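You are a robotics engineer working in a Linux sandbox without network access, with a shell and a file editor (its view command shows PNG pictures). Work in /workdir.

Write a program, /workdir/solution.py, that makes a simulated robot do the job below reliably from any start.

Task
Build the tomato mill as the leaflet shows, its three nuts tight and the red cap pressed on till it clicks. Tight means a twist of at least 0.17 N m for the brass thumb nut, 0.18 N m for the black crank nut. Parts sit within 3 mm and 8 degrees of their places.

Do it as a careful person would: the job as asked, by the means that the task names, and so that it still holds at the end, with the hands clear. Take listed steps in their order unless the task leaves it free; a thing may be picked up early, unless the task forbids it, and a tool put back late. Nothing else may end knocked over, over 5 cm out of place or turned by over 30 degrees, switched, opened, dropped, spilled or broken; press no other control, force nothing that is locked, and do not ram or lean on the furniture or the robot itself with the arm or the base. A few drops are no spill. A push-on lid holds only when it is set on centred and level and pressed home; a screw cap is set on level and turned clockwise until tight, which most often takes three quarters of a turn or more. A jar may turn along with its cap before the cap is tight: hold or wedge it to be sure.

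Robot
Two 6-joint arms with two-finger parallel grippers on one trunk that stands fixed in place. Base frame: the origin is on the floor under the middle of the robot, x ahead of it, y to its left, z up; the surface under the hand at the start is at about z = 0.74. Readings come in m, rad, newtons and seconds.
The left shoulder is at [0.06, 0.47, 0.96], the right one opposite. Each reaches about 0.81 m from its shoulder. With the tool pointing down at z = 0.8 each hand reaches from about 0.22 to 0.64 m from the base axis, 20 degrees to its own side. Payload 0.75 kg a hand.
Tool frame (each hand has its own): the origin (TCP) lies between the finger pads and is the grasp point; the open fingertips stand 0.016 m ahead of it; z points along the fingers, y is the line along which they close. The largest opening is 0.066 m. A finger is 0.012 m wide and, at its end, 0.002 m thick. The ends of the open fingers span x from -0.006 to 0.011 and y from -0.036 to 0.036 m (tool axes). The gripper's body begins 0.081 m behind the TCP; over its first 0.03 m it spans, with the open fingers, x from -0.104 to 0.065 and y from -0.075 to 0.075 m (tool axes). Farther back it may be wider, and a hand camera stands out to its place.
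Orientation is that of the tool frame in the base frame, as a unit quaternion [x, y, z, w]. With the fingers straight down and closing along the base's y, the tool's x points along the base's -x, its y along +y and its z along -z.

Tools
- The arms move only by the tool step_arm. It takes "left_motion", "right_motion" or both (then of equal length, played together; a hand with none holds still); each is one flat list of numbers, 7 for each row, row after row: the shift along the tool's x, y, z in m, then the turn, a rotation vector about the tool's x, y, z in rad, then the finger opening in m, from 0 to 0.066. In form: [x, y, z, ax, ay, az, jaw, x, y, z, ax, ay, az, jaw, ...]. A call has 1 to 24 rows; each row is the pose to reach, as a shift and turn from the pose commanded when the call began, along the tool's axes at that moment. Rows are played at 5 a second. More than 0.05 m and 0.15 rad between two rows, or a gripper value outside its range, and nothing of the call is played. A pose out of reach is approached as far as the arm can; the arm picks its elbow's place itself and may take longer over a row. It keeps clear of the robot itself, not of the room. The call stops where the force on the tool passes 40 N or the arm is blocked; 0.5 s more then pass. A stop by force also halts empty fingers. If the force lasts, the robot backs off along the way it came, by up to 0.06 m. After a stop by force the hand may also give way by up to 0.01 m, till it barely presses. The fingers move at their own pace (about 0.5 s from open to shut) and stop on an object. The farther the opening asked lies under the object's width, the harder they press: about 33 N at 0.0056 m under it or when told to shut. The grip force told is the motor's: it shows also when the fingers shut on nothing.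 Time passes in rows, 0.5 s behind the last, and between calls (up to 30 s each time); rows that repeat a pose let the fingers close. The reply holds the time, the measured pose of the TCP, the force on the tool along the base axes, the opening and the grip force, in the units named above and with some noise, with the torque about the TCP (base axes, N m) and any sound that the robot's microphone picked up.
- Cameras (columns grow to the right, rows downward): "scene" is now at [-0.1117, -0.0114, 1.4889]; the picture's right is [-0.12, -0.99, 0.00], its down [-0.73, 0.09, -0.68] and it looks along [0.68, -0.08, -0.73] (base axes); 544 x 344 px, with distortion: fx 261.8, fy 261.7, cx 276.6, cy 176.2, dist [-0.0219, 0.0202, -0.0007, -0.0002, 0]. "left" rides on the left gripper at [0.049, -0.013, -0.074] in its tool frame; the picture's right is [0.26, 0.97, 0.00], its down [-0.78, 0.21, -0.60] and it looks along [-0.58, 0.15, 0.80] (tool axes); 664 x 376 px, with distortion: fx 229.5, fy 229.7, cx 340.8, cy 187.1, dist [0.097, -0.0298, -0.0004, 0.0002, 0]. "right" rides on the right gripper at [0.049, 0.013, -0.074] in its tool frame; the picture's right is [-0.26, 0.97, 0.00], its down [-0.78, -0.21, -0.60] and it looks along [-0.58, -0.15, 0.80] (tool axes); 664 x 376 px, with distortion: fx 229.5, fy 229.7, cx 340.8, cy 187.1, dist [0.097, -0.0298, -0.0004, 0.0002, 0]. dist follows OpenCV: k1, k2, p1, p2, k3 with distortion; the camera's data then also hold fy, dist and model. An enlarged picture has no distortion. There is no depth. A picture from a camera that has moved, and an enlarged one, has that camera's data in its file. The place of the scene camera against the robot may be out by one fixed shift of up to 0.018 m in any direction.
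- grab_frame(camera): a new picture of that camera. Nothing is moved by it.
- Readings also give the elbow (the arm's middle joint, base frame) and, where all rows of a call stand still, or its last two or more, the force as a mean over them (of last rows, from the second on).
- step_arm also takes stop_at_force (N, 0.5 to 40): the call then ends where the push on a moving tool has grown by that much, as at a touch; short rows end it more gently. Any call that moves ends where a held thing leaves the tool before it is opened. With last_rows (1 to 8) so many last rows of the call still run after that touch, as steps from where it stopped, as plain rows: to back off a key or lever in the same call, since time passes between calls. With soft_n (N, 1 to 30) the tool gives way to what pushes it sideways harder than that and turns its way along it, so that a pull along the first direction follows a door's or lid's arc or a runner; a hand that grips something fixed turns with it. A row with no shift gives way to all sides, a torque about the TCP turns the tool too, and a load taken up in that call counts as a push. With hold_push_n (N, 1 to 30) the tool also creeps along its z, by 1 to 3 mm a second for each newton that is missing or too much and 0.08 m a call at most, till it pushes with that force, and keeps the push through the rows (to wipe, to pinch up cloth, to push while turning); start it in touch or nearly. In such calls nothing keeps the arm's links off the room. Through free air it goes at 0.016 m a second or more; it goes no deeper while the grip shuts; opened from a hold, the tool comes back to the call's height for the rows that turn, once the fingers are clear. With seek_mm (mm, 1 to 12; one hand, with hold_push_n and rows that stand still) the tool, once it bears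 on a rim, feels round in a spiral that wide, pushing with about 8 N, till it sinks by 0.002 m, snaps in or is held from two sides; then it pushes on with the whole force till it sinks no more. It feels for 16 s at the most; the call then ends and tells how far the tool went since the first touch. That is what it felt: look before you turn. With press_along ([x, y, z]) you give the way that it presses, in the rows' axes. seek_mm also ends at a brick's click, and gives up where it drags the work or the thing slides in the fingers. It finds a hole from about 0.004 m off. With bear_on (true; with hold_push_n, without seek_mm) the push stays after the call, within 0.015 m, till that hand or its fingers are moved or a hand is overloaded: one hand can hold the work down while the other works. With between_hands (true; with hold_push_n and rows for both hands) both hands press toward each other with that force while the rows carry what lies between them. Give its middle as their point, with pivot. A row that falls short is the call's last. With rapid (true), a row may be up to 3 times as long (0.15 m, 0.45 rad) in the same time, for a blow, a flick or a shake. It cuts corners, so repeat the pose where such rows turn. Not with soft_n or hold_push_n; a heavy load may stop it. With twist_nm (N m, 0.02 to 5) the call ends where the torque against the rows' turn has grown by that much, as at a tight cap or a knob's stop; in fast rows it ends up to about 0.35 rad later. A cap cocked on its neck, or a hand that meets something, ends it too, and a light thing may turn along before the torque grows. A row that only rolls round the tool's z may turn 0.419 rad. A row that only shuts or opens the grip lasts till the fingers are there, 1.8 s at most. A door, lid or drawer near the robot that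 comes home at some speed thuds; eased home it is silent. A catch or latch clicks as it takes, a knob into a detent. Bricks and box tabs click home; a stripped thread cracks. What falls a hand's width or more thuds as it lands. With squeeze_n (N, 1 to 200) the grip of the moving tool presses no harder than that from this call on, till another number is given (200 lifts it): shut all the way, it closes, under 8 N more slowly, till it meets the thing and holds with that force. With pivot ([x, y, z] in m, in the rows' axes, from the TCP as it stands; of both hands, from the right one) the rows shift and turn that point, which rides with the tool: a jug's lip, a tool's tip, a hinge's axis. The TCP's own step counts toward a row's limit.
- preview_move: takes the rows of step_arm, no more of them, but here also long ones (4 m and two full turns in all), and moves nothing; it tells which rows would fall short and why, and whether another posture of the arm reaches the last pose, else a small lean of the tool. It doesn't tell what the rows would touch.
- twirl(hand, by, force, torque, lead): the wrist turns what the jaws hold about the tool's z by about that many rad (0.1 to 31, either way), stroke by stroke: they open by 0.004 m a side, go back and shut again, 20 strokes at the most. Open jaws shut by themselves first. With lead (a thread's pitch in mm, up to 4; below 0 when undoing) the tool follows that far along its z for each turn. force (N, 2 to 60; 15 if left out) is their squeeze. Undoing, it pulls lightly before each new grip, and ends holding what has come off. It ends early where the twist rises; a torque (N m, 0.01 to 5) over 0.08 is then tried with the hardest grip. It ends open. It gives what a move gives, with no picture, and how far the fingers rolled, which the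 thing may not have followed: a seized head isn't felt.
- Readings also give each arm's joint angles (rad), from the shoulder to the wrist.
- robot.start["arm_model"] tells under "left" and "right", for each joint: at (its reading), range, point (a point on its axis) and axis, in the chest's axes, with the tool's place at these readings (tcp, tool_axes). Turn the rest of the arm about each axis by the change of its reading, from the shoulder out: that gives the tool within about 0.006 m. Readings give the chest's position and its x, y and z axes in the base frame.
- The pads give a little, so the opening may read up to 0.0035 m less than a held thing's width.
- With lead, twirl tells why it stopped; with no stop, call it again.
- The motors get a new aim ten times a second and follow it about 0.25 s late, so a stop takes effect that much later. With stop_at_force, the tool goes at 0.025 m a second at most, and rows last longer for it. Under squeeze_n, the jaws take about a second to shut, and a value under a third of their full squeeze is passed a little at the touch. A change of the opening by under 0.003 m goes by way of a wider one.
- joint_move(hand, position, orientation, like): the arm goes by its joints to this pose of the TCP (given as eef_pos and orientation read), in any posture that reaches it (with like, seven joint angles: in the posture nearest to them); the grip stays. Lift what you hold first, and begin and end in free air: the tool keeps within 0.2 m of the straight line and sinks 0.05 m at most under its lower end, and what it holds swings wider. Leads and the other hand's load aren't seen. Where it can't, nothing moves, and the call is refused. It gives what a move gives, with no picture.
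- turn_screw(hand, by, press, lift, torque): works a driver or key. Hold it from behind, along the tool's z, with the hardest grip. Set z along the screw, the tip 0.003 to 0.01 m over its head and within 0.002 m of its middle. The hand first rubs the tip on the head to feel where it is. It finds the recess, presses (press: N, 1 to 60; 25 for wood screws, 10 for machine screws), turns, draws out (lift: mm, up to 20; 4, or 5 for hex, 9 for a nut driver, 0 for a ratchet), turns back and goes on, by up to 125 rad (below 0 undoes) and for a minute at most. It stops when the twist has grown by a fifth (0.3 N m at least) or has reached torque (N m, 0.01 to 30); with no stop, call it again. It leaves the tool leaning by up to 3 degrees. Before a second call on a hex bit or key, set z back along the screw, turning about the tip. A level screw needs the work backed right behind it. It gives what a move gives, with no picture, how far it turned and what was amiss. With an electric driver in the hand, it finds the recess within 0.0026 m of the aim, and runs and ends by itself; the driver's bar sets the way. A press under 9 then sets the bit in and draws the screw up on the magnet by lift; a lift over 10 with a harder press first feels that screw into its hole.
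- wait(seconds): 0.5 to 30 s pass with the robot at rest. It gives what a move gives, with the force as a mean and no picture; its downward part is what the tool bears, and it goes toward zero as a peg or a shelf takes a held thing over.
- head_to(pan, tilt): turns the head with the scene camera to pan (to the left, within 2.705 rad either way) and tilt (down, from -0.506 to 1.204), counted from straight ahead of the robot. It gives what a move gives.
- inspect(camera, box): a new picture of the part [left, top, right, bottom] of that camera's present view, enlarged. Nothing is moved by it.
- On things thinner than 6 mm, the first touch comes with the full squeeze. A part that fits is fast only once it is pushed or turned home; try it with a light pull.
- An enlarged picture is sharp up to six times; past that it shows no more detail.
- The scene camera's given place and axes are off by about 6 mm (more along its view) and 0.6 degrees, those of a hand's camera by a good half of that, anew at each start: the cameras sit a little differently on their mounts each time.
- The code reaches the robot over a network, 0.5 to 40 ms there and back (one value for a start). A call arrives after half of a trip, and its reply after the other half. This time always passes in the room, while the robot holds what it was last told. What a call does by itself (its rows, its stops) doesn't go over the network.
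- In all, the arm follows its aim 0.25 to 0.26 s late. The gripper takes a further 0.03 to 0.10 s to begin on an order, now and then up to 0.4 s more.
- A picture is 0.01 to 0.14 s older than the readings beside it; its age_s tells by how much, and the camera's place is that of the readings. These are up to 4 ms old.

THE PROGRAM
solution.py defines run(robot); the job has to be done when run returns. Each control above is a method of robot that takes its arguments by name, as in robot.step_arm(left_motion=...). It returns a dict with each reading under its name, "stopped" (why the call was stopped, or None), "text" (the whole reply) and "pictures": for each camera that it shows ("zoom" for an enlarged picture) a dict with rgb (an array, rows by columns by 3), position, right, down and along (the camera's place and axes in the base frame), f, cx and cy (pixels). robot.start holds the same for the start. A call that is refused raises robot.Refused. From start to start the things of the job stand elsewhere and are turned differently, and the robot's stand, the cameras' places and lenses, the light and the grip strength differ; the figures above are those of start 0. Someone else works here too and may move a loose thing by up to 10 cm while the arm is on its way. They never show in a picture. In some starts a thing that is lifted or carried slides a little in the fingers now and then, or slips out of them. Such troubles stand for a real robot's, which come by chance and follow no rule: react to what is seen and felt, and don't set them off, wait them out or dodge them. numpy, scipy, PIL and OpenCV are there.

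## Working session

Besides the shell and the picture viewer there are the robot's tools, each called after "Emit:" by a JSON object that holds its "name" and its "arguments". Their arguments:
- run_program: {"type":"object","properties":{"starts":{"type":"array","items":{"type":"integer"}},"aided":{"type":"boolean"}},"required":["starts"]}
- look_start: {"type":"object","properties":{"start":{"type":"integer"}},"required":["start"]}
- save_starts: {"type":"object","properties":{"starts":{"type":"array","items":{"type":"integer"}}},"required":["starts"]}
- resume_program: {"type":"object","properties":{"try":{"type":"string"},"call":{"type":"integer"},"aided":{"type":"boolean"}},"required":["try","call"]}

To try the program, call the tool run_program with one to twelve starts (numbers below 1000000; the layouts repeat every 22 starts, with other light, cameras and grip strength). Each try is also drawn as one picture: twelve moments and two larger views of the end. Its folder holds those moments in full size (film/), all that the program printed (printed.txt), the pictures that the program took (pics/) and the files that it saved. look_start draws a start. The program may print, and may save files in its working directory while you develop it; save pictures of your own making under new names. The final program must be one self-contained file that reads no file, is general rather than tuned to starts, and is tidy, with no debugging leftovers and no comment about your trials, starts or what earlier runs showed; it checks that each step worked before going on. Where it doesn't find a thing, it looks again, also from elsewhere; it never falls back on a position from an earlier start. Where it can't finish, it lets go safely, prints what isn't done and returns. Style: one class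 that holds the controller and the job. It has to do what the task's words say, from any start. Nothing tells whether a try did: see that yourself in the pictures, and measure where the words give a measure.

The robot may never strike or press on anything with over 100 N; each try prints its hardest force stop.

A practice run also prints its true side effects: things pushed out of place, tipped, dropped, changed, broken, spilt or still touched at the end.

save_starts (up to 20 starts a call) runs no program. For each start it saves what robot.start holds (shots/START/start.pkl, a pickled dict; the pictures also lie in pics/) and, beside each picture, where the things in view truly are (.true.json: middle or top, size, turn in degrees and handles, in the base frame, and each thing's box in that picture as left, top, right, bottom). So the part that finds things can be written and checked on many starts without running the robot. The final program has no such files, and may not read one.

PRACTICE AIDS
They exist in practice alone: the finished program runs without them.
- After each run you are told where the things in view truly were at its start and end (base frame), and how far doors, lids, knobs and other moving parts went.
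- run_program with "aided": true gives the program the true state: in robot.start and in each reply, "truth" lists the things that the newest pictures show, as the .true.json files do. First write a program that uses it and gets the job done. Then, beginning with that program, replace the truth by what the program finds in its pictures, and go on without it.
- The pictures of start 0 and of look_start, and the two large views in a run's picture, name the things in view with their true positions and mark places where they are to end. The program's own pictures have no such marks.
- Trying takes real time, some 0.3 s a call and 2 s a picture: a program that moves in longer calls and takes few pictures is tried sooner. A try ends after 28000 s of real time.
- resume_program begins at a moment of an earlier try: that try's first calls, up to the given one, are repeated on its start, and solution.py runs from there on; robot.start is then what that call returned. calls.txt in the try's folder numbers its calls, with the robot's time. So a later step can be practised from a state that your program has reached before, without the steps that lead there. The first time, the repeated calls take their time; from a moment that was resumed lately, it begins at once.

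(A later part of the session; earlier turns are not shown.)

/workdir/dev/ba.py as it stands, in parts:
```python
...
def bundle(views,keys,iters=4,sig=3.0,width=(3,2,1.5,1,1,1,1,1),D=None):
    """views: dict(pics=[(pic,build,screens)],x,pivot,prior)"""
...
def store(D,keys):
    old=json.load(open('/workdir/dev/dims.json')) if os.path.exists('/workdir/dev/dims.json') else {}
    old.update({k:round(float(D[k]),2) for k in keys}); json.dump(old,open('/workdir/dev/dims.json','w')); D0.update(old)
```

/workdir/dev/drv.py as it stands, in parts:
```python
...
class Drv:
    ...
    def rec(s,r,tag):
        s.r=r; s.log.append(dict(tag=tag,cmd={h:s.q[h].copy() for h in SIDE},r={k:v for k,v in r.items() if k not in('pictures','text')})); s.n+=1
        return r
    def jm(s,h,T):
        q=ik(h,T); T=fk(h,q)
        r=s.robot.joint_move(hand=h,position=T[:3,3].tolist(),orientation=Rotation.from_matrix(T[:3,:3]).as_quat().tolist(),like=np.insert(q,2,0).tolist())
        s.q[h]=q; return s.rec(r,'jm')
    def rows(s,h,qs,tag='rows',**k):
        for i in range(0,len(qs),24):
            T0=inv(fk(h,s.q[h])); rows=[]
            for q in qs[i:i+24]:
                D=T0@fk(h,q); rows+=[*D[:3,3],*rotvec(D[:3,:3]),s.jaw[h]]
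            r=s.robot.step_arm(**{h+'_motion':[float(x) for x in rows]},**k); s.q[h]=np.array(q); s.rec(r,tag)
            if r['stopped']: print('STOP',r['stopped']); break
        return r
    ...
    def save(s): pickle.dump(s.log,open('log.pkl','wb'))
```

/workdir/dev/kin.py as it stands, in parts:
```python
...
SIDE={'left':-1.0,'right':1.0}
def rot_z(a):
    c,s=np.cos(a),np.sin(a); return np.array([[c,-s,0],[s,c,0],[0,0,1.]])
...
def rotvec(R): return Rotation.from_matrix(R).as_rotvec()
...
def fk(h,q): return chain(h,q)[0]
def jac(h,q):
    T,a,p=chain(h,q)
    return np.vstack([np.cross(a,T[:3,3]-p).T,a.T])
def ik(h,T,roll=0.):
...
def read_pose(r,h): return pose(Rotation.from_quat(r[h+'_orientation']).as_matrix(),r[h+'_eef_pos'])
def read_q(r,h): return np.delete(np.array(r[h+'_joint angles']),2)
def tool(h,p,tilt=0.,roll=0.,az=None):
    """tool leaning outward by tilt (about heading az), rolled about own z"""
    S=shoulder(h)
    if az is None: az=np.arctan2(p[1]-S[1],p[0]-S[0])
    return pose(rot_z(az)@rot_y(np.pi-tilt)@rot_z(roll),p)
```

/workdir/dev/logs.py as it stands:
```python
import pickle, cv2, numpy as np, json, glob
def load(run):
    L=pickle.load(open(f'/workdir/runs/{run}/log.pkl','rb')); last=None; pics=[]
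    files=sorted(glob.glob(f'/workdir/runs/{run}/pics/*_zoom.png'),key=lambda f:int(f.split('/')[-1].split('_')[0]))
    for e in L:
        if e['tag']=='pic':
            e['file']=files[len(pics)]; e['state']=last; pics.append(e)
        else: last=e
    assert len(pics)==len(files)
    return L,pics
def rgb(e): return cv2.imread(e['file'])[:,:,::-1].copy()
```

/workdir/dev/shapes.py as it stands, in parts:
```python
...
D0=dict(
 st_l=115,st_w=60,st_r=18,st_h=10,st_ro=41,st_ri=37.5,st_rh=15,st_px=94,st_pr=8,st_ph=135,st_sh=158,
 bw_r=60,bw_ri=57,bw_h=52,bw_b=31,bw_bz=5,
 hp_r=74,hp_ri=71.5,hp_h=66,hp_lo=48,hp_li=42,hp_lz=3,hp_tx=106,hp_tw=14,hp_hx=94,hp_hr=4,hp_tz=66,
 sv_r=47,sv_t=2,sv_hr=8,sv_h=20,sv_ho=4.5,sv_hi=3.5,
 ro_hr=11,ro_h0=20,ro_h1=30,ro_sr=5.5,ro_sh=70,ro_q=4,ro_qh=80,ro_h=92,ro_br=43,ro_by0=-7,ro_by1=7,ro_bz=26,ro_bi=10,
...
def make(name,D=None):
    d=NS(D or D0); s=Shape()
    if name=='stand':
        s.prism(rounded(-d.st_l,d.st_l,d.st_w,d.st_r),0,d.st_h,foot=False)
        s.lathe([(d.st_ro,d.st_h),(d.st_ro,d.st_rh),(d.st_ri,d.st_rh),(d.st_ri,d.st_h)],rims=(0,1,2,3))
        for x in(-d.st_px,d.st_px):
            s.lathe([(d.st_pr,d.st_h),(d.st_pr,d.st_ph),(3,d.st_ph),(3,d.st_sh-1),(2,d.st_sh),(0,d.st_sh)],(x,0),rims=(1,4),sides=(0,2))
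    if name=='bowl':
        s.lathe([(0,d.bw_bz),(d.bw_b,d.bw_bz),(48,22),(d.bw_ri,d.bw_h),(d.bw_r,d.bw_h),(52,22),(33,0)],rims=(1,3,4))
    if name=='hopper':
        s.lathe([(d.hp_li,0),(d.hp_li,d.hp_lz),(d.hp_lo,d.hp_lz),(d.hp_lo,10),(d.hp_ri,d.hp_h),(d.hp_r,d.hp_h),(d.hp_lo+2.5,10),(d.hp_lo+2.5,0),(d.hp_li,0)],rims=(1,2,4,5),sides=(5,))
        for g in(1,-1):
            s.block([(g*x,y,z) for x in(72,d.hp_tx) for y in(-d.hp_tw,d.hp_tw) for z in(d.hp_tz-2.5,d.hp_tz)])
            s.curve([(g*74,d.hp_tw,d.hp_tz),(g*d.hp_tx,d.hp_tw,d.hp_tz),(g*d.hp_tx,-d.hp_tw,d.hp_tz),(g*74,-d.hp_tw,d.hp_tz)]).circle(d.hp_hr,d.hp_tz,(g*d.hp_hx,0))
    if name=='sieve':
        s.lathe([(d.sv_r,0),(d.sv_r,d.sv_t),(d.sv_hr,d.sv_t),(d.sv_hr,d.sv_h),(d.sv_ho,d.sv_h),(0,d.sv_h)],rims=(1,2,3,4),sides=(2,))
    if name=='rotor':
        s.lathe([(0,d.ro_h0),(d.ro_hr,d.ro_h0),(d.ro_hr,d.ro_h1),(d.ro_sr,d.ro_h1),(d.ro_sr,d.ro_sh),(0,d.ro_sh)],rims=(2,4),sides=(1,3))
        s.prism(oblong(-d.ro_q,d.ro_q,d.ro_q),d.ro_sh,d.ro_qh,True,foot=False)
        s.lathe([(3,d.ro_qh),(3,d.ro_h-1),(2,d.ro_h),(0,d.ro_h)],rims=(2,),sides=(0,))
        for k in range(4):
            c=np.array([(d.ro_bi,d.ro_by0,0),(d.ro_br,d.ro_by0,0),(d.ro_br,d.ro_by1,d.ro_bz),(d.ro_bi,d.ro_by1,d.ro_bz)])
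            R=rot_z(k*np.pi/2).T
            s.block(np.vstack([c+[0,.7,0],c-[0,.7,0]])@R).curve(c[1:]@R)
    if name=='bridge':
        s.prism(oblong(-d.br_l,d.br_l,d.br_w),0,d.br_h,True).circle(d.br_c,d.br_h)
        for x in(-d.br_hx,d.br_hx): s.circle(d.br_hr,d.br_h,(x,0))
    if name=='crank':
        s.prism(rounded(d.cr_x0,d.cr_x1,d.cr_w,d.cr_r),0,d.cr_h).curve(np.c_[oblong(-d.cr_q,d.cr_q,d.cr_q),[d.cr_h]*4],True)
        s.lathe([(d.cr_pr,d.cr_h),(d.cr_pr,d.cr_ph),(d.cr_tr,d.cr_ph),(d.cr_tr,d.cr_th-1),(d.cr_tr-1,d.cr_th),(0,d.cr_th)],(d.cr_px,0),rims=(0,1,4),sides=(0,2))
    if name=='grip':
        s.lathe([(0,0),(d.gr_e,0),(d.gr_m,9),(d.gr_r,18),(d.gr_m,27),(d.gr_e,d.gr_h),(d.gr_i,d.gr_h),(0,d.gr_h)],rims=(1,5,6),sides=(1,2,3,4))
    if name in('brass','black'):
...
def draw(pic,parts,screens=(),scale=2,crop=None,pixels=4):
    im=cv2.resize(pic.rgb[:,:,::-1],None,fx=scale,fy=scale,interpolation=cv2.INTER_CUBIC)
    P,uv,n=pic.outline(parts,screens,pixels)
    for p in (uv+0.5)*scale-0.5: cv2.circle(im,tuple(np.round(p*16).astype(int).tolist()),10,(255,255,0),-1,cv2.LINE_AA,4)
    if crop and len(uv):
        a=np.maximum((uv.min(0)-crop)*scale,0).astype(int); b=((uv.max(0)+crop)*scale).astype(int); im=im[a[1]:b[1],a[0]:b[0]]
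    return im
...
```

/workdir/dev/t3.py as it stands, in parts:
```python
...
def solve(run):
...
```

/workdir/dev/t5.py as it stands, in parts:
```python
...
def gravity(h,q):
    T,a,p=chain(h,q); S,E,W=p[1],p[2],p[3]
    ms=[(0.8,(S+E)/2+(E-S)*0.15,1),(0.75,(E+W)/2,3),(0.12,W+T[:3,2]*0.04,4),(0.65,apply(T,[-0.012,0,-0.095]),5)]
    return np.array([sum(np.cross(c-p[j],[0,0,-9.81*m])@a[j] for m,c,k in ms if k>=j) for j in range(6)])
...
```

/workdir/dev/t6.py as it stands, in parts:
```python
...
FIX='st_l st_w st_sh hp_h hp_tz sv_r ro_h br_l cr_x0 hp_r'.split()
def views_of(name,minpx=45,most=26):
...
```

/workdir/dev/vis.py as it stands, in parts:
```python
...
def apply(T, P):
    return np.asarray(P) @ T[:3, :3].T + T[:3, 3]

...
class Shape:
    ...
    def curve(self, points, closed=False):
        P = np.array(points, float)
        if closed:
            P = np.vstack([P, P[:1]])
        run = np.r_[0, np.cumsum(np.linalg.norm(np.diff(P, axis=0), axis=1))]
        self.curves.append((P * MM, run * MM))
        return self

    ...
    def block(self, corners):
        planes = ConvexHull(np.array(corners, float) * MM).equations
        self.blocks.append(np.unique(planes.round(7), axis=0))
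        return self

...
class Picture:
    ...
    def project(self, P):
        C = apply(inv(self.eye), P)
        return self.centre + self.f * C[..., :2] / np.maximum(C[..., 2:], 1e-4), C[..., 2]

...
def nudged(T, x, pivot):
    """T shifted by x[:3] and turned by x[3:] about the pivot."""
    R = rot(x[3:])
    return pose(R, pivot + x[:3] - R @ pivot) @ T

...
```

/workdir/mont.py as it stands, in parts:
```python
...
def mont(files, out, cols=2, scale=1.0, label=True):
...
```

View /workdir/v/d_stand.png

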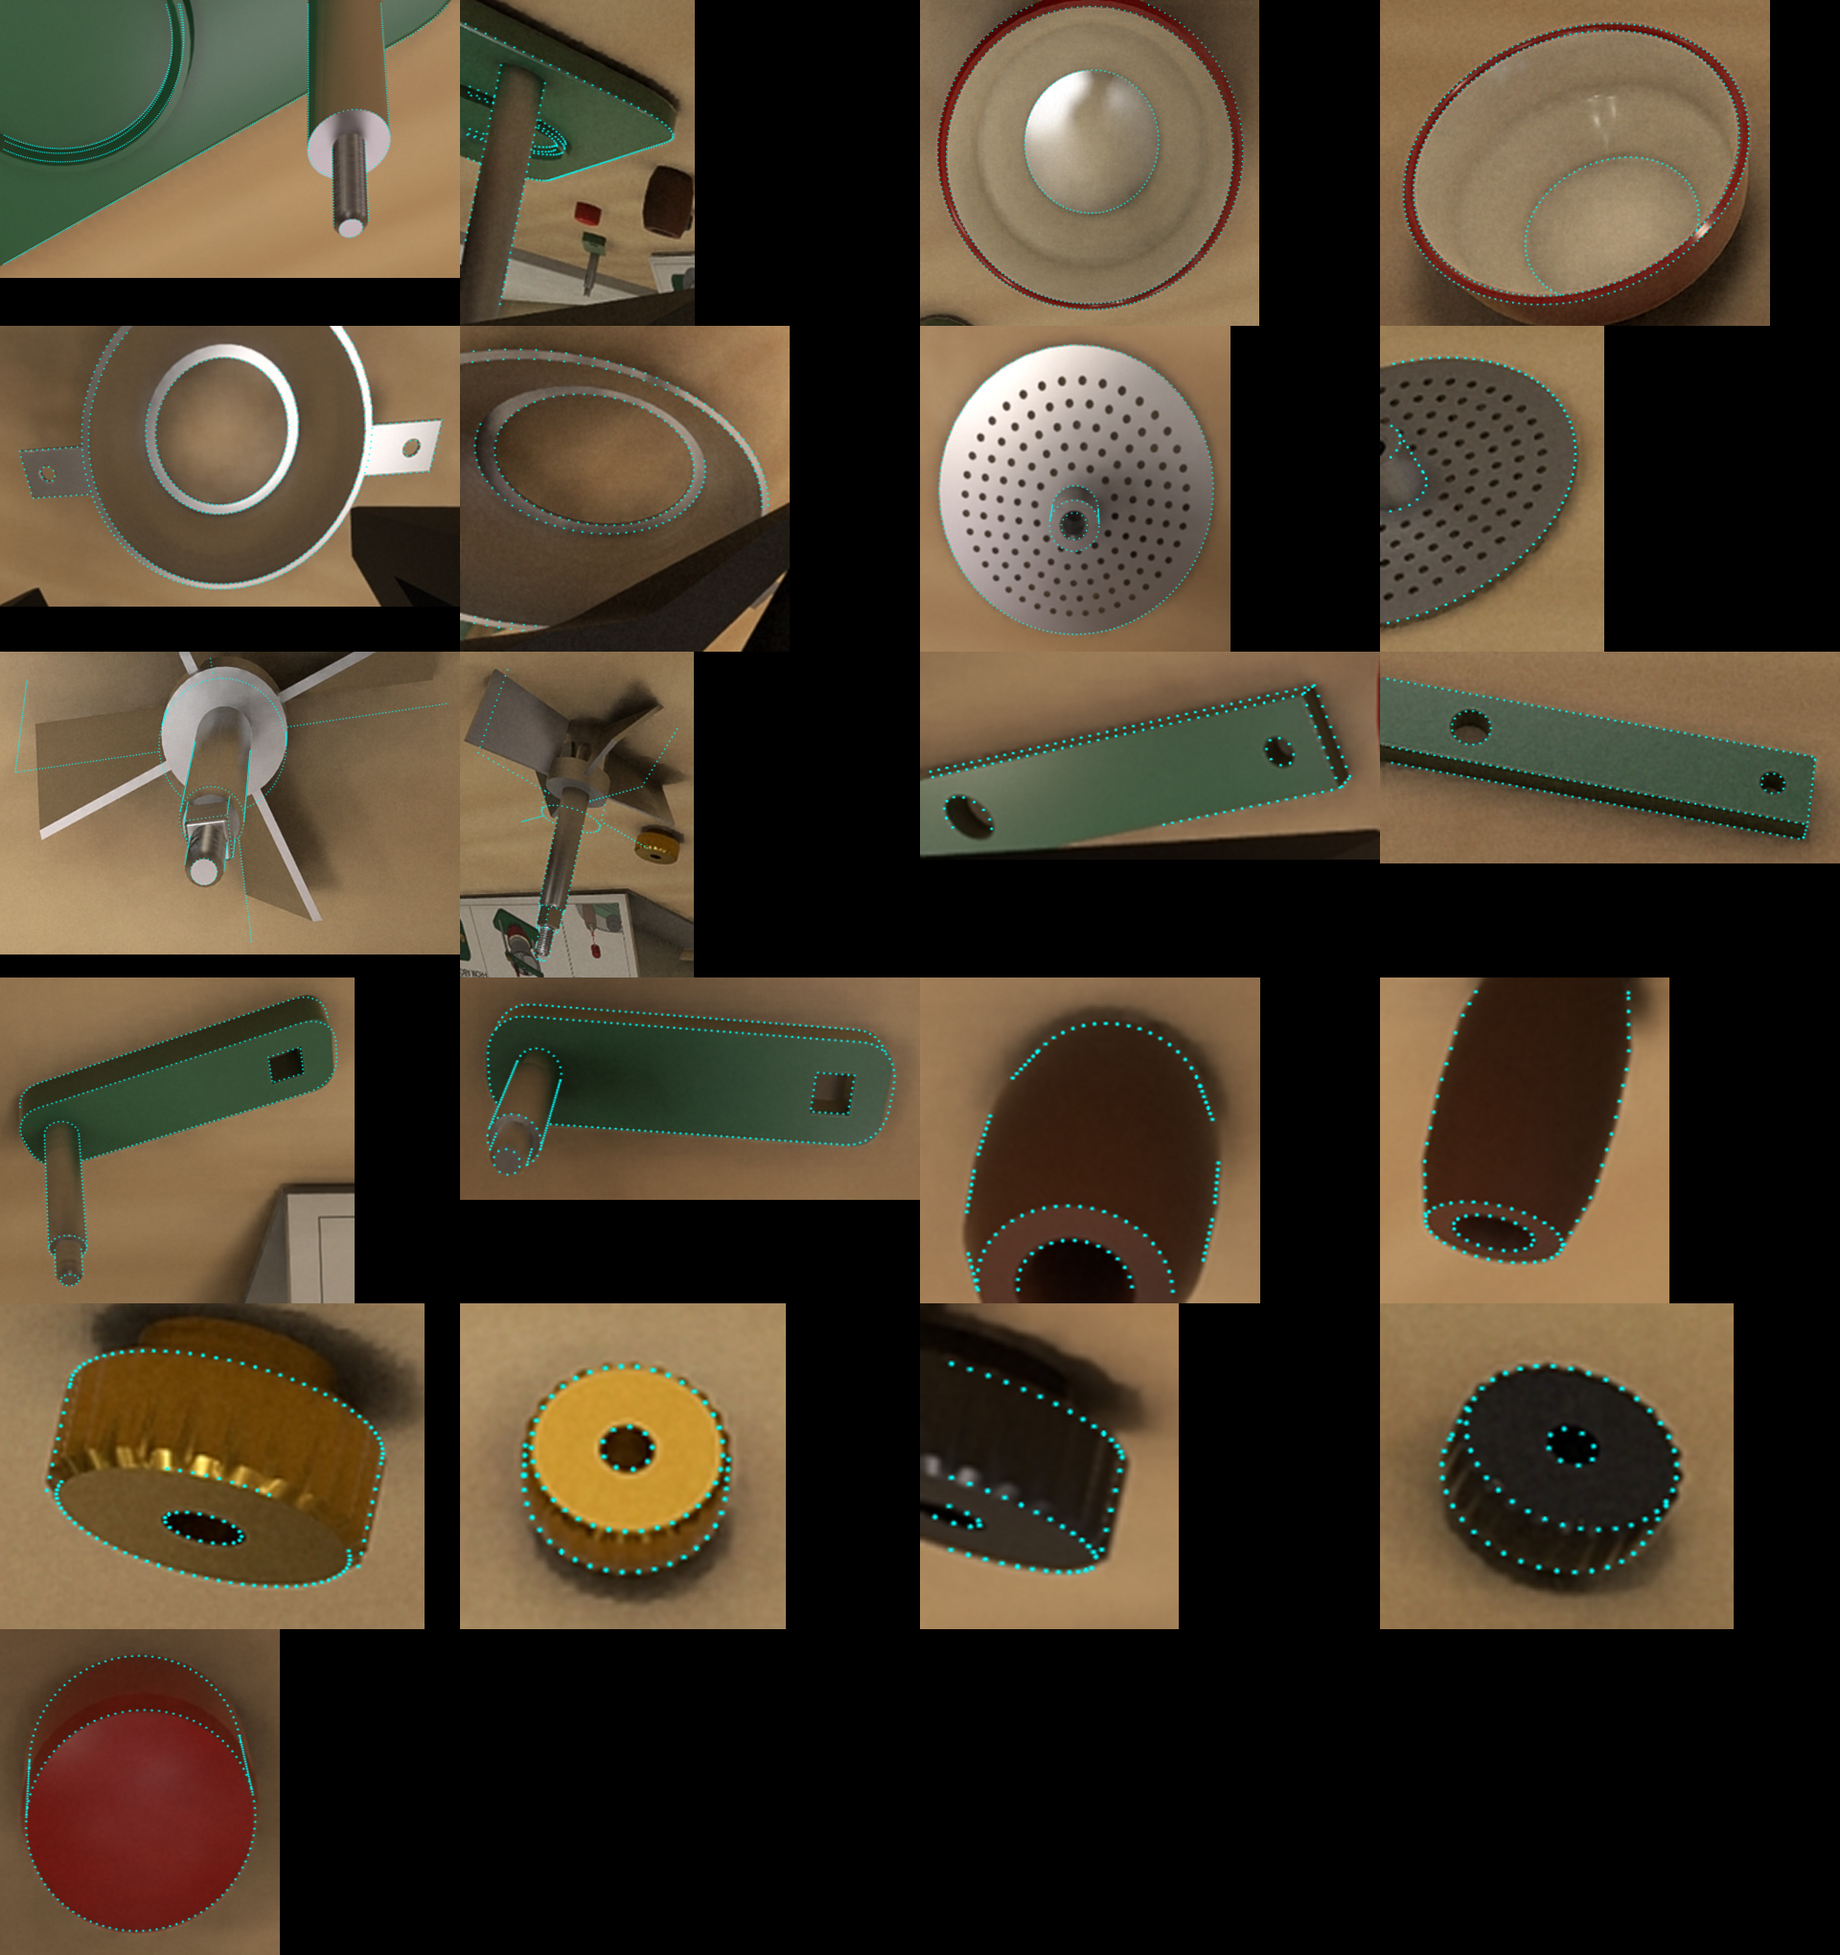

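```bash
cd /workdir && python3 - <<'EOF'
import json
d=json.load(open('/workdir/dev/dims.json')); d.update(ro_by0=-6,ro_by1=6,ro_bz=23,ro_h1=25,ro_h0=19,ro_bi=9,ro_hr=11,ro_br=42.5,ro_sr=5,st_px=94,br_hx=94,hp_hx=94,st_l=114.3,st_w=59.4,st_h=12,st_rh=15,ro_sh=71,ro_qh=79.5,ro_q=3.5,bn_h=13,bn_z0=4.3,kn_h=14,kn_z0=4.5,sv_h=20,sv_t=2,bw_h=52,bw_bz=4)
json.dump(d,open('/workdir/dev/dims.json','w'))
EOF
sed -i "s/^FIX=.*/FIX='st_px st_sh hp_h hp_tz sv_r ro_h br_hx cr_x0 hp_hx bn_h kn_h sv_h'.split()/" dev/t6.py
sed -i "s/curve(c\[1:\]@R)/curve(c@R)/" dev/shapes.py
python3 dev/t6.py rotor stand hopper bridge sieve | cut -c1-400; python3 dev/t6.py rotor | cut -c1-400
```

```text
rotor 24 share 0.71 ro_hr=12.64(0.03) ro_h0=19.00(3.00) ro_h1=23.85(0.17) ro_sr=5.38(0.02) ro_sh=71.58(0.16) ro_q=3.45(0.03) ro_qh=79.71(0.15) ro_br=42.99(0.10) ro_by0=-1.64(0.29) ro_by1=6.95(0.10) ro_bz=21.91(0.19) ro_bi=9.00(3.00)
stand 25 share 0.89 st_l=114.51(0.06) st_w=59.43(0.04) st_r=24.89(0.18) st_h=13.14(0.16) st_ro=41.30(0.03) st_ri=37.60(0.03) st_rh=14.39(0.15) st_pr=7.42(0.02) st_ph=134.94(0.11)
hopper 24 share 0.90 hp_r=73.83(0.05) hp_ri=70.46(0.05) hp_lo=48.14(0.07) hp_li=41.91(0.06) hp_lz=2.75(0.15) hp_tx=106.22(0.10) hp_tw=11.91(0.05) hp_hr=3.69(0.07)
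bridge 26 share 0.97 br_l=106.15(0.07) br_w=11.96(0.02) br_h=9.62(0.08) br_hr=3.47(0.06) br_c=6.07(0.06)
sieve 17 share 0.91 sv_t=2.02(0.15) sv_hr=7.98(0.04) sv_ho=3.83(0.11) sv_hi=3.50(3.00)
rotor 25 share 0.73 ro_hr=12.64(0.03) ro_h0=19.00(3.00) ro_h1=23.79(0.16) ro_sr=5.40(0.02) ro_sh=71.64(0.16) ro_q=3.40(0.03) ro_qh=79.55(0.14) ro_br=43.14(0.09) ro_by0=-0.35(0.30) ro_by1=7.40(0.10) ro_bz=21.49(0.18) ro_bi=9.00(3.00)
```

View /workdir/v/d_rotor.png

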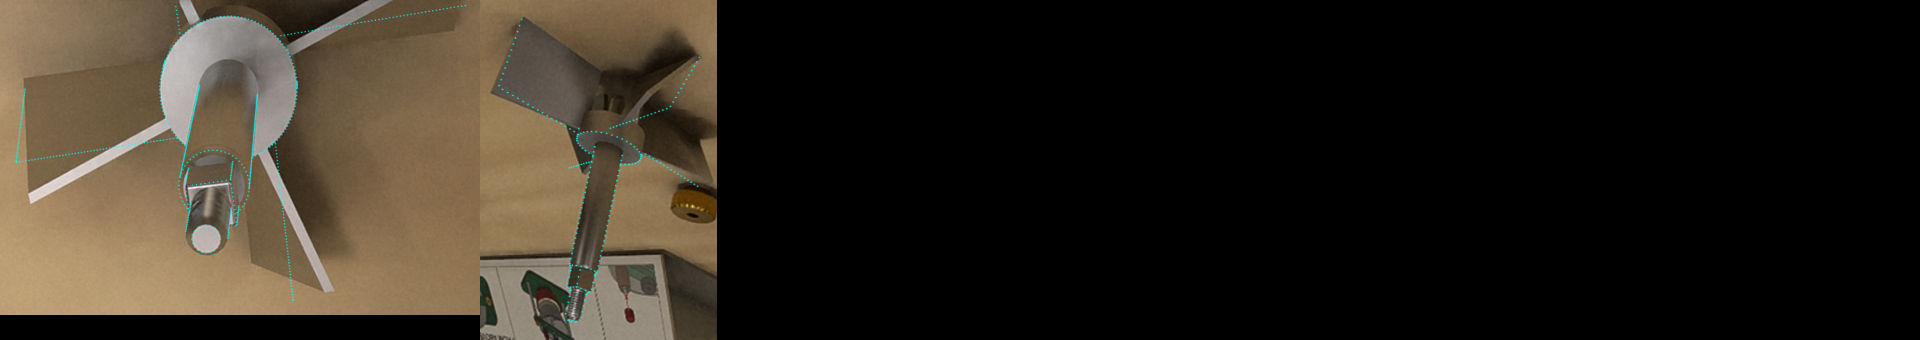

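```bash
cd /workdir && python3 - <<'EOF'
import json,re
d=json.load(open('/workdir/dev/dims.json')); d.update(ro_by0=0,ro_by1=20,ro_bz=22,st_h=12,st_rh=17,st_ri=38,st_ro=41)
json.dump(d,open('/workdir/dev/dims.json','w'))
s=open('dev/shapes.py').read()
a=s.index("            c=np.array([(d.ro_bi,d.ro_by0,0)"); b=s.index("    if name=='bridge'")
s=s[:a]+'''            A,B=(rot_z(k*np.pi/2+np.radians(t)).T for t in(d.ro_by0,d.ro_by1))
            low=np.array([(12,0,0),(d.ro_br,0,0)])@A; top=np.array([(12,.9,d.ro_bz),(d.ro_br,.9,d.ro_bz),(d.ro_br,-.9,d.ro_bz),(12,-.9,d.ro_bz)])@B
            s.block(np.vstack([low,top])).curve(top).curve([low[1],top[1:3].mean(0)])
'''+s[b:]
open('dev/shapes.py','w').write(s)
EOF
python3 dev/t6.py rotor | cut -c1-400; python3 - <<'EOF'
import sys; sys.path.insert(0,'/workdir/dev'); sys.path.insert(0,'/workdir')
from t6 import *
V=views_of('stand',most=40); keys=[k for k in D0 if k.startswith('st_') and k not in FIX]
D=bundle(V,keys,6,width=(2,2,1.5,1,1,1)); store(D,keys)
ims=[]
for v in V:
    p,b,scr=v['pics'][0]; T=nudged(b(D)[0][1],v['x'],v['pivot']); uv,z=p.project(apply(T,[0,0,0.012]))
    if 100<uv[0]<560 and 40<uv[1]<330 and p.f/z>1300:
        im=draw(p,[(b(D)[0][0],T)],scr,scale=3,pixels=7); u,w=(uv*3).astype(int); ims.append(im[max(0,w-230):w+290,max(0,u-330):u+330])
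mont(ims[:3]+[cv2.imread('/workdir/v/d_rotor.png')[:,:660]],'/workdir/v/a.png',2)
EOF
```

```text
rotor 25 share 0.87 ro_hr=12.61(0.03) ro_h0=19.00(3.00) ro_h1=24.01(0.15) ro_sr=5.40(0.02) ro_sh=71.88(0.15) ro_q=3.41(0.03) ro_qh=79.80(0.14) ro_br=44.11(0.06) ro_by0=0.62(0.40) ro_by1=21.08(0.31) ro_bz=20.91(0.15) ro_bi=9.00(3.00)
share 0.89 st_l=114.50(0.05) st_w=59.50(0.03) st_r=25.05(0.15) st_h=12.69(0.13) st_ro=40.55(0.02) st_ri=37.78(0.03) st_rh=17.66(0.13) st_pr=7.39(0.01) st_ph=134.81(0.10)
```

View /workdir/v/a.png

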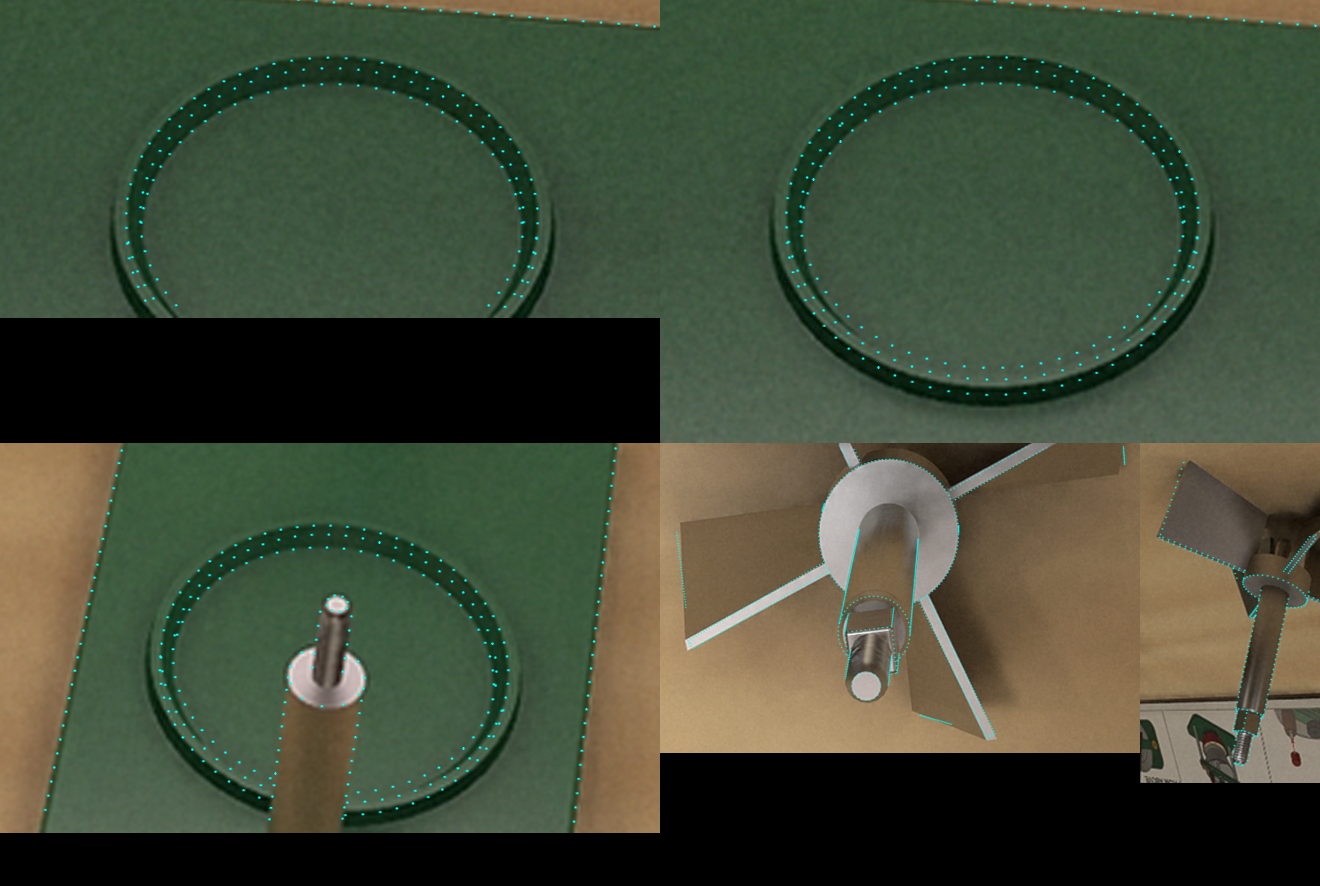

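```bash
cd /workdir && python3 - <<'EOF'
import json,re
d=json.load(open('/workdir/dev/dims.json')); d.update(st_h=13,st_rh=18,st_ri=37.5,st_rj=40.5,st_ro=43.5,st_rp=43.5)
json.dump(d,open('/workdir/dev/dims.json','w'))
s=open('dev/shapes.py').read()
s=s.replace("(d.st_ro,d.st_rh),(d.st_ri,d.st_rh)","(d.st_rp,d.st_rh),(d.st_rj,d.st_rh)")
open('dev/shapes.py','w').write(s)
EOF
python3 dev/t6.py stand | cut -c1-400
cat > dev/t7.py <<'EOF'
import sys; sys.path.insert(0,'/workdir/dev')
from t5 import *
np.set_printoptions(precision=3)
for run in ['006_start0','006_start3','006_start8','007_start16','007_start18']:
  L,P=load(run)
  for h in SIDE:
    E=[];Tq=[];G=[];mv=[];prev=None;ek=[]
    for e in L:
        if e['tag'] in('rows','wig'):
            r=e['r']; c=e['cmd'][h]; q=ik(h,read_pose(r,h),c[5])
            if q is None or (prev is not None and np.allclose(prev,c) and e['tag']!='wig'): continue
            ek.append(np.linalg.norm(fk(h,read_q(r,h))[:3,3]-r[h+'_eef_pos']))
            q=read_q(r,h); prev=c
            E.append(c-q); Tq.append(jac(h,q).T@np.r_[r[h+'_contact_force'],r[h+'_ft_torque']]); G.append(gravity(h,q))
    E,Tq,G=map(np.array,(E,Tq,G)); out=[]
    for j in range(6):
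        A=np.c_[E[:,j],G[:,j],np.ones(len(E))] if j in(1,2,4,3) else np.c_[E[:,j],np.ones(len(E))]
        x=np.linalg.lstsq(A,Tq[:,j],rcond=None)[0]; s=np.linalg.lstsq(A[:,1:],E[:,j],rcond=None)[0]
        out.append('K%.0f g%.2f r%.2f e%.0f±%.0f'%(-x[0],x[1],(Tq[:,j]-A@x).std(),E[:,j].mean()*1000,(E[:,j]-A[:,1:]@s).std()*1000))
    print(run[4:],h[0],'%.1f'%(np.mean(ek)*1000),' | '.join(out))
EOF
python3 dev/t7.py
```

```text
stand 25 share 0.89 st_l=114.67(0.06) st_w=59.51(0.04) st_r=24.88(0.18) st_h=12.66(0.15) st_ro=43.62(0.04) st_ri=37.90(0.03) st_rh=16.38(0.14) st_pr=7.41(0.02) st_ph=134.94(0.11) st_rj=40.97(0.04) st_rp=41.89(0.04)
start0 l 0.4 K38 g-0.00 r0.26 e-1±3 | K-20 g0.09 r0.39 e-18±11 | K123 g-3.48 r1.00 e-9±9 | K21 g-0.57 r0.10 e-1±3 | K-75 g1.54 r1.13 e-2±5 | K9 g0.00 r0.03 e2±6
start0 r 0.4 K25 g0.00 r0.26 e-1±5 | K-35 g0.11 r0.26 e-10±7 | K153 g-1.94 r0.56 e-10±8 | K-4 g-0.23 r0.15 e1±5 | K-99 g-0.68 r0.76 e-2±4 | K4 g0.01 r0.05 e-1±6
start3 l 0.5 K25 g-0.03 r0.23 e-1±4 | K-21 g0.12 r0.36 e-14±10 | K147 g4.55 r0.87 e-11±8 | K14 g-0.22 r0.13 e-0±2 | K-65 g2.10 r1.00 e-2±4 | K8 g0.01 r0.04 e0±5
start3 r 0.4 K56 g-0.07 r0.26 e-1±3 | K-19 g0.07 r0.28 e-14±10 | K130 g-3.65 r0.73 e-10±9 | K2 g0.09 r0.13 e1±3 | K-116 g-0.05 r0.87 e-1±3 | K8 g0.01 r0.03 e1±5
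start8 l 0.5 K11 g0.07 r0.25 e2±5 | K-20 g0.08 r0.44 e-16±10 | K50 g4.27 r1.21 e-7±11 | K-7 g0.23 r0.10 e1±2 | K-5 g1.43 r1.04 e-4±6 | K2 g0.01 r0.05 e2±6
start8 r 0.5 K16 g-0.00 r0.27 e-4±5 | K-17 g0.07 r0.34 e-15±10 | K83 g-0.13 r1.06 e-11±9 | K8 g-0.30 r0.11 e2±3 | K-55 g1.06 r0.91 e-3±5 | K6 g-0.01 r0.03 e-4±7
start16 l 0.4 K12 g0.03 r0.25 e-0±7 | K26 g0.05 r0.53 e-11±13 | K42 g-0.02 r0.61 e-10±14 | K-17 g0.44 r0.17 e1±5 | K-43 g-0.08 r0.52 e0±7 | K2 g-0.01 r0.03 e2±9
start16 r 0.4 K12 g-0.01 r0.28 e2±5 | K21 g0.04 r0.40 e-8±9 | K94 g-0.09 r0.38 e-9±9 | K-14 g0.44 r0.13 e-0±6 | K40 g-0.01 r0.45 e-0±4 | K2 g-0.01 r0.03 e3±10
start18 l 0.5 K-0 g-0.05 r0.28 e1±7 | K48 g0.00 r0.49 e-10±8 | K51 g0.35 r0.77 e-9±12 | K-26 g0.53 r0.21 e1±4 | K11 g0.36 r0.55 e-2±8 | K2 g0.00 r0.03 e3±8
start18 r 0.5 K-8 g-0.13 r0.23 e1±5 | K21 g0.03 r0.61 e-11±10 | K56 g0.31 r0.68 e-13±12 | K8 g0.01 r0.10 e-1±1 | K-28 g1.06 r0.64 e1±7 | K3 g0.01 r0.04 e1±4
```

```bash
cd /workdir && cat >> dev/kin.py <<'EOF'
def twist(A,B): return np.r_[B[:3,3]-A[:3,3],rotvec(B[:3,:3]@A[:3,:3].T)]
def best_q(r,h):
    q=read_q(r,h); W=np.array([6,6,6,1,1,1.]); J=jac(h,q)*W[:,None]
    return q+np.linalg.solve(J.T@J+np.eye(6),J.T@(W*twist(fk(h,q),read_pose(r,h))))
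EOF
cat > solution.py <<'EOF'
import sys; sys.path.insert(0,'/workdir/dev')
from drv import *
np.set_printoptions(linewidth=200,suppress=True,precision=1)
def run(robot):
    d=Drv(robot); out=open('out.txt','w')
    def P(*a): print(*a,file=out)
    for h in SIDE: d.jm(h,tool(h,[0.25,-0.45*SIDE[h],1.05]))
    for h,p,tilt,roll in [('right',[0.36,-0.03,0.98],0.0,0.5),('left',[0.40,0.3,0.98],0.4,-1.0)]:
        q=ik(h,tool(h,p,tilt,roll)); d.jm(h,fk(h,q)); P(h,q)
        sg=np.array([1,1,-1,1,1,1.])
        def go(seq): return (best_q(d.rows(h,[q+x for x in seq]),h)-q)
        Z=np.zeros(6); A=0.04*sg
        a=go([A,A,A,A/2,A/4,Z,Z,Z]); b=go([-A,-A,-A,-A/2,-A/4,Z,Z,Z]); f=(a-b)/2*sg; sag=(a+b)/2
        P('f',f*1000,'sag',sag*1000)
        a=go([A,A,A,Z]); b=go([-A,-A,-A,Z]); P('fast f',(a-b)/2*sg*1000,'sag',(a+b)/2*1000)
        for k in range(3): P(' creep',(best_q(d.rec(robot.wait(seconds=3),'w'),h)-q-sag)*1000)
        for per in (1,2):
          for amp in (1.0,1.4,2.0,3.0):
            res=[]
            for s0 in(1,-1):
                for s1 in (1,-1):
                    if per==2 and s1<0: continue
                    seq=[s0*A]*2+[Z]*2+[s1*amp*f*sg*(-1)**(i//per) for i in range(8)]+[Z]
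                    res.append((go(seq)-sag)*sg*1000)
            P('per',per,'amp',amp,*res)
        for name,amps in [('lin',np.linspace(3,0.8,8)),('lin',np.linspace(2.2,0.9,6)),('lin',np.linspace(2.2,0.9,12))]:
            res=[]
            for s0 in(1,-1):
                for s1 in(1,-1):
                    seq=[s0*A]*2+[Z]*2+[s1*a*f*sg*(-1)**i for i,a in enumerate(amps)]+[Z]
                    res.append((go(seq)-sag)*sg*1000)
            P(name,len(amps),*res)
        d.jm(h,tool(h,[0.25,-0.45*SIDE[h],1.05]))
    d.save(); out.close()
EOF
```

```text
(no output)
```

Emit:
{"name": "run_program", "arguments": {"starts": [0,5]}}

```text
start 0: the program ran to its end; ended at 277 s after 92 calls; force stops 0; side effects: none; picture: runs/008_start0/film.png
truly, at the start (base frame, m): tomato mill stand middle [0.459, -0.091, 0.819], turned -96.0 degrees; sauce bowl middle [0.392, 0.136, 0.766], turned -88.0 degrees; mill hopper middle [0.367, -0.386, 0.773], turned -83.0 degrees; sieve disc middle [0.417, 0.336, 0.75], turned 123.0 degrees; mill rotor middle [0.618, 0.056, 0.786], turned -159.0 degrees; mill bridge middle [0.332, -0.085, 0.745], turned -96.0 degrees; mill crank middle [0.628, -0.112, 0.767], turned -90.0 degrees; wooden grip middle [0.267, -0.139, 0.758], turned -94.0 degrees; brass thumb nut middle [0.287, 0.172, 0.746], turned 144.0 degrees; brass thumb nut middle [0.612, -0.241, 0.746], turned -87.0 degrees; black crank nut middle [0.619, -0.397, 0.747], turned 97.0 degrees; red grip cap middle [0.532, -0.341, 0.747], turned 61.0 degrees
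truly, at the end (base frame, m): tomato mill stand middle [0.459, -0.091, 0.819], turned -96.0 degrees; sauce bowl middle [0.392, 0.136, 0.766], turned -88.0 degrees; mill hopper middle [0.367, -0.386, 0.773], turned -83.0 degrees; sieve disc middle [0.417, 0.336, 0.75], turned 123.0 degrees; mill rotor middle [0.618, 0.056, 0.786], turned -159.0 degrees; mill bridge middle [0.332, -0.085, 0.745], turned -96.0 degrees; mill crank middle [0.628, -0.112, 0.767], turned -90.0 degrees; wooden grip middle [0.267, -0.139, 0.758], turned -94.0 degrees; brass thumb nut middle [0.287, 0.172, 0.746], turned 144.0 degrees; brass thumb nut middle [0.612, -0.241, 0.746], turned -87.0 degrees; black crank nut middle [0.619, -0.397, 0.747], turned 97.0 degrees; red grip cap middle [0.532, -0.341, 0.747], turned 61.0 degrees

start 5: the program ran to its end; ended at 275 s after 92 calls; force stops 0; side effects: none; picture: runs/008_start5/film.png
truly, at the start (base frame, m): tomato mill stand middle [0.468, 0.038, 0.819], turned 89.0 degrees; sauce bowl middle [0.381, 0.278, 0.766], turned 117.0 degrees; mill hopper middle [0.348, -0.214, 0.773], turned 85.0 degrees; sieve disc middle [0.476, 0.492, 0.75], turned 41.0 degrees; mill rotor middle [0.563, 0.304, 0.786], turned -8.0 degrees; mill bridge middle [0.312, 0.018, 0.745], turned -63.0 degrees; mill crank middle [0.49, -0.335, 0.767], turned 36.0 degrees; wooden grip middle [0.571, -0.172, 0.758], turned 29.0 degrees; brass thumb nut middle [0.369, 0.44, 0.746], turned 53.0 degrees; brass thumb nut middle [0.68, -0.264, 0.746], turned -131.0 degrees; black crank nut middle [0.513, -0.163, 0.747], turned 114.0 degrees; red grip cap middle [0.599, -0.062, 0.747], turned -156.0 degrees
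truly, at the end (base frame, m): tomato mill stand middle [0.468, 0.038, 0.819], turned 89.0 degrees; sauce bowl middle [0.381, 0.278, 0.766], turned 117.0 degrees; mill hopper middle [0.348, -0.214, 0.773], turned 85.0 degrees; sieve disc middle [0.476, 0.492, 0.75], turned 41.0 degrees; mill rotor middle [0.563, 0.304, 0.786], turned -8.0 degrees; mill bridge middle [0.312, 0.018, 0.745], turned -63.0 degrees; mill crank middle [0.49, -0.335, 0.767], turned 36.0 degrees; wooden grip middle [0.571, -0.172, 0.758], turned 29.0 degrees; brass thumb nut middle [0.369, 0.44, 0.746], turned 53.0 degrees; brass thumb nut middle [0.68, -0.264, 0.746], turned -131.0 degrees; black crank nut middle [0.513, -0.163, 0.747], turned 114.0 degrees
```

```bash
cd /workdir && cat runs/008_start0/out.txt; grep -E "^f|^left|^right|lin 8" runs/008_start5/out.txt
```

```text
right [1.  0.7 0.8 0.  1.6 0.5]
f [ 3.8 13.4  7.   4.9  1.4  1.4] sag [ 0.1 21.3 14.  -2.1 -1.8 -1.8]
fast f [ 2.8 20.1 17.8  2.8  7.9  7.8] sag [ 0.2 26.9  4.9 -2.6  5.9 -3.3]
 creep [ -2.4 -11.9   3.4   0.5   1.2  -3.4]
 creep [ -2.7 -11.5   2.8   1.5   1.   -3.5]
 creep [ -2.5 -10.6   1.5   1.5   1.3  -3.5]
per 1 amp 1.0 [-0.6  6.3  3.4  1.9 -0.2  3. ] [2.2 4.8 5.7 2.2 1.  5.4] [ 1.  -5.6  0.   1.3  1.1 -1.7] [-1.8 -6.   1.6  4.4  3.6 -2. ]
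per 1 amp 1.4 [0.3 5.8 5.9 1.9 7.8 2.4] [-2.   5.2  6.6  2.6  5.9  2.3] [-0.7 -0.3  5.  -0.4  7.3 -0.1] [-0.4 -1.8  1.5  0.5 -0.9 -3.4]
per 1 amp 2.0 [1.3 3.2 6.5 1.9 7.  4.9] [ 0.6 -1.3 -1.   1.2  0.8  3.6] [ 1.5  0.2 -3.5 -0.3 -3.9  0. ] [ 0.  -0.2  8.6  1.5 10.2  0.3]
per 1 amp 3.0 [ 0.8 -8.9 -6.8 -0.7 -7.2  3.6] [0.4 8.6 6.5 5.  1.2 2.6] [-0.3 -3.6  3.7 -1.3 -0.8 -1.4] [-1.   8.4  6.6  1.8  7.8 -0.2]
per 2 amp 1.0 [ 0.9  1.5  4.3 -0.5  4.9 -0.3] [ 0.2 -2.   3.5  1.5  3.4  1.4]
per 2 amp 1.4 [ 1.1 -1.7  1.5 -0.6  5.3  4.8] [-0.1  2.8  7.3  1.5  4.9  0.3]
per 2 amp 2.0 [-1.4 -3.7  5.7 -0.1  5.4  1.5] [-3.2 -7.4  6.7  1.5  1.2 -1.8]
per 2 amp 3.0 [-5.6 -8.9  1.4  0.3  6.1  0.6] [ -5.1 -13.4  -3.5  -1.4   2.7  -1.9]
lin 8 [ 2.7  0.4  4.   1.4 -1.9  3.6] [-1.8  0.4 10.8  3.   8.1  3.6] [ 0.5  1.1  0.3  2.6 -0.5 -0.4] [-2.7 -0.3 11.2  3.9  4.6 -1.5]
lin 6 [ 1.7 11.7 12.2  1.   5.8  3.1] [0.1 0.8 5.8 3.1 1.  4.4] [ 1.1  4.7  5.6  3.7 -1.3  0.9] [-0.9 -4.   3.9  1.4  6.  -0.2]
lin 12 [ 1.8 10.1  8.6  0.3  1.6  3.2] [-1.1  0.3  6.2  3.5 10.3  2.8] [ 0.1  1.6 -0.2 -0.2 -1.9 -1.2] [ 0.3 -3.5 -0.1  5.2  0.6 -0.4]
left [ 0.5 -0.1  2.   0.   0.8  1. ]
f [ 2.   9.4  9.8  5.5  4.3 -0.5] sag [ 0.2 13.1  9.9  0.1  3.2 -1.3]
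fast f [ 1.9 10.4 11.1  3.2  2.3  1.1] sag [ 2.  13.9  7.4  0.2  6.6  3.6]
 creep [ 0.  -9.1  7.4  1.5 -0.7  1.7]
 creep [-0.5 -8.9  5.9  2.4 -0.6  0.2]
 creep [-0.6 -8.7  5.3  2.6 -1.6  0.1]
per 1 amp 1.0 [-0.4  4.1  6.4  3.   4.6 -3.6] [ 1.2  1.8  2.8  6.9 -2.5 -2.7] [ 0.7 -3.  -3.6 -0.5 -3.2  3.5] [-2.7 -3.2 -1.9 -2.2  3.2  0.2]
per 1 amp 1.4 [-0.3 -0.6  0.1  2.2  0.5 -1.3] [ 0.6  3.1  3.9 -1.4  4.5  3.6] [-1.6 -2.5 -2.4 -0.3 -4.9 -0.5] [-1.3 -1.6 -0.2  2.2  0.3 -1.6]
per 1 amp 2.0 [-0.6  0.6  0.  -0.4 -1.1 -1.8] [ 0.2  3.6  3.2  0.2  0.9 -1.5] [ 1.4 -2.1 -2.  -3.9 -4.   3.8] [-0.8  3.7  3.6  2.2  0.2  0.1]
per 1 amp 3.0 [-2.2 -5.  -5.4 -4.9  1.5 -1.3] [ 0.1  5.6  5.1  2.  -1.  -0.6] [-1.9 -6.6 -5.2 -6.1  0.7  1.7] [-1.4  4.1  3.4  0.6  0.5  0.3]
per 2 amp 1.0 [ 0.5  1.3  1.9 -0.5  2.8 -0.8] [ 0.8  0.8  2.3 -2.2  0.7  5.1]
per 2 amp 1.4 [ 0.2 -1.5 -0.4 -5.5  0.2  1.4] [-3.1 -4.2 -4.1  3.8 -4.6 -4.9]
per 2 amp 2.0 [-3.9 -7.5 -7.7 -0.1 -0.3 -4.6] [-0.8 -5.2 -7.5  3.3 -3.7 -0.7]
per 2 amp 3.0 [ -3.2 -13.1 -12.7  -5.2  -5.3   3.9] [ -0.4 -13.3 -12.3  -7.7  -7.6   1.9]
lin 8 [ 0.2 -1.6 -3.4  3.8 -6.1  0.2] [ 0.1 -0.7 -0.4  3.   2.8 -3.4] [-0.9  0.9 -0.5  1.3 -3.1  1.3] [-1.2 -0.9  1.3 -0.7  3.1 -1.1]
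lin 6 [ 0.5  1.1  1.   2.9 -3.1 -0.4] [-0.  -2.6  0.2 -0.4  2.6 -1.5] [ 0.4  2.5  3.   2.7 -3.   1.5] [-4.9 -3.5 -1.1  2.7  3.5 -3.6]
lin 12 [ 0.4 -1.2 -0.5  1.2 -4.   1. ] [ 0.  -1.2 -0.2  5.   2.6 -3. ] [-2.2  1.3 -0.2  0.1 -2.7 -2.8] [-0.9 -2.5 -1.2 -0.9 -1.8  2.9]
right [1.  0.7 0.8 0.  1.6 0.5]
f [ 5.8 14.9  9.8  1.1  2.8  4.1] sag [ 1.  22.2 11.  -2.2  0.6  2.2]
fast f [ 0.7 17.3 13.5  3.3  5.3  7. ] sag [-1.5 28.2  0.9  1.7  6.2 -3.8]
lin 8 [-0.9  4.2  5.1  1.9  6.1 -3.7] [-3.3  1.   0.3  2.1 -2.3 -4.9] [ 0.6  1.  -1.2  2.7  4.  -2.9] [-1.3 -5.4 -3.4  2.8  2.7 -4.9]
left [ 0.5 -0.1  2.   0.   0.8  1. ]
f [6.6 6.8 8.  1.6 1.8 8.7] sag [ 0.2 12.2  9.8 -1.8  2.8 -1.1]
fast f [ 7.6  9.3 10.8  1.4  3.6  9.1] sag [ 0.1 13.1  6.5  0.2  7.9 -1.8]
lin 8 [ 0.7  0.6  1.4 -1.8 -2.3  3.2] [-0.4 -3.4 -1.9 -0.   1.  -1.5] [ 0.4 -1.2  0.4  3.6  1.7 -0.4] [-0.7 -0.8 -0.6  2.  -0.4  3.5]
```

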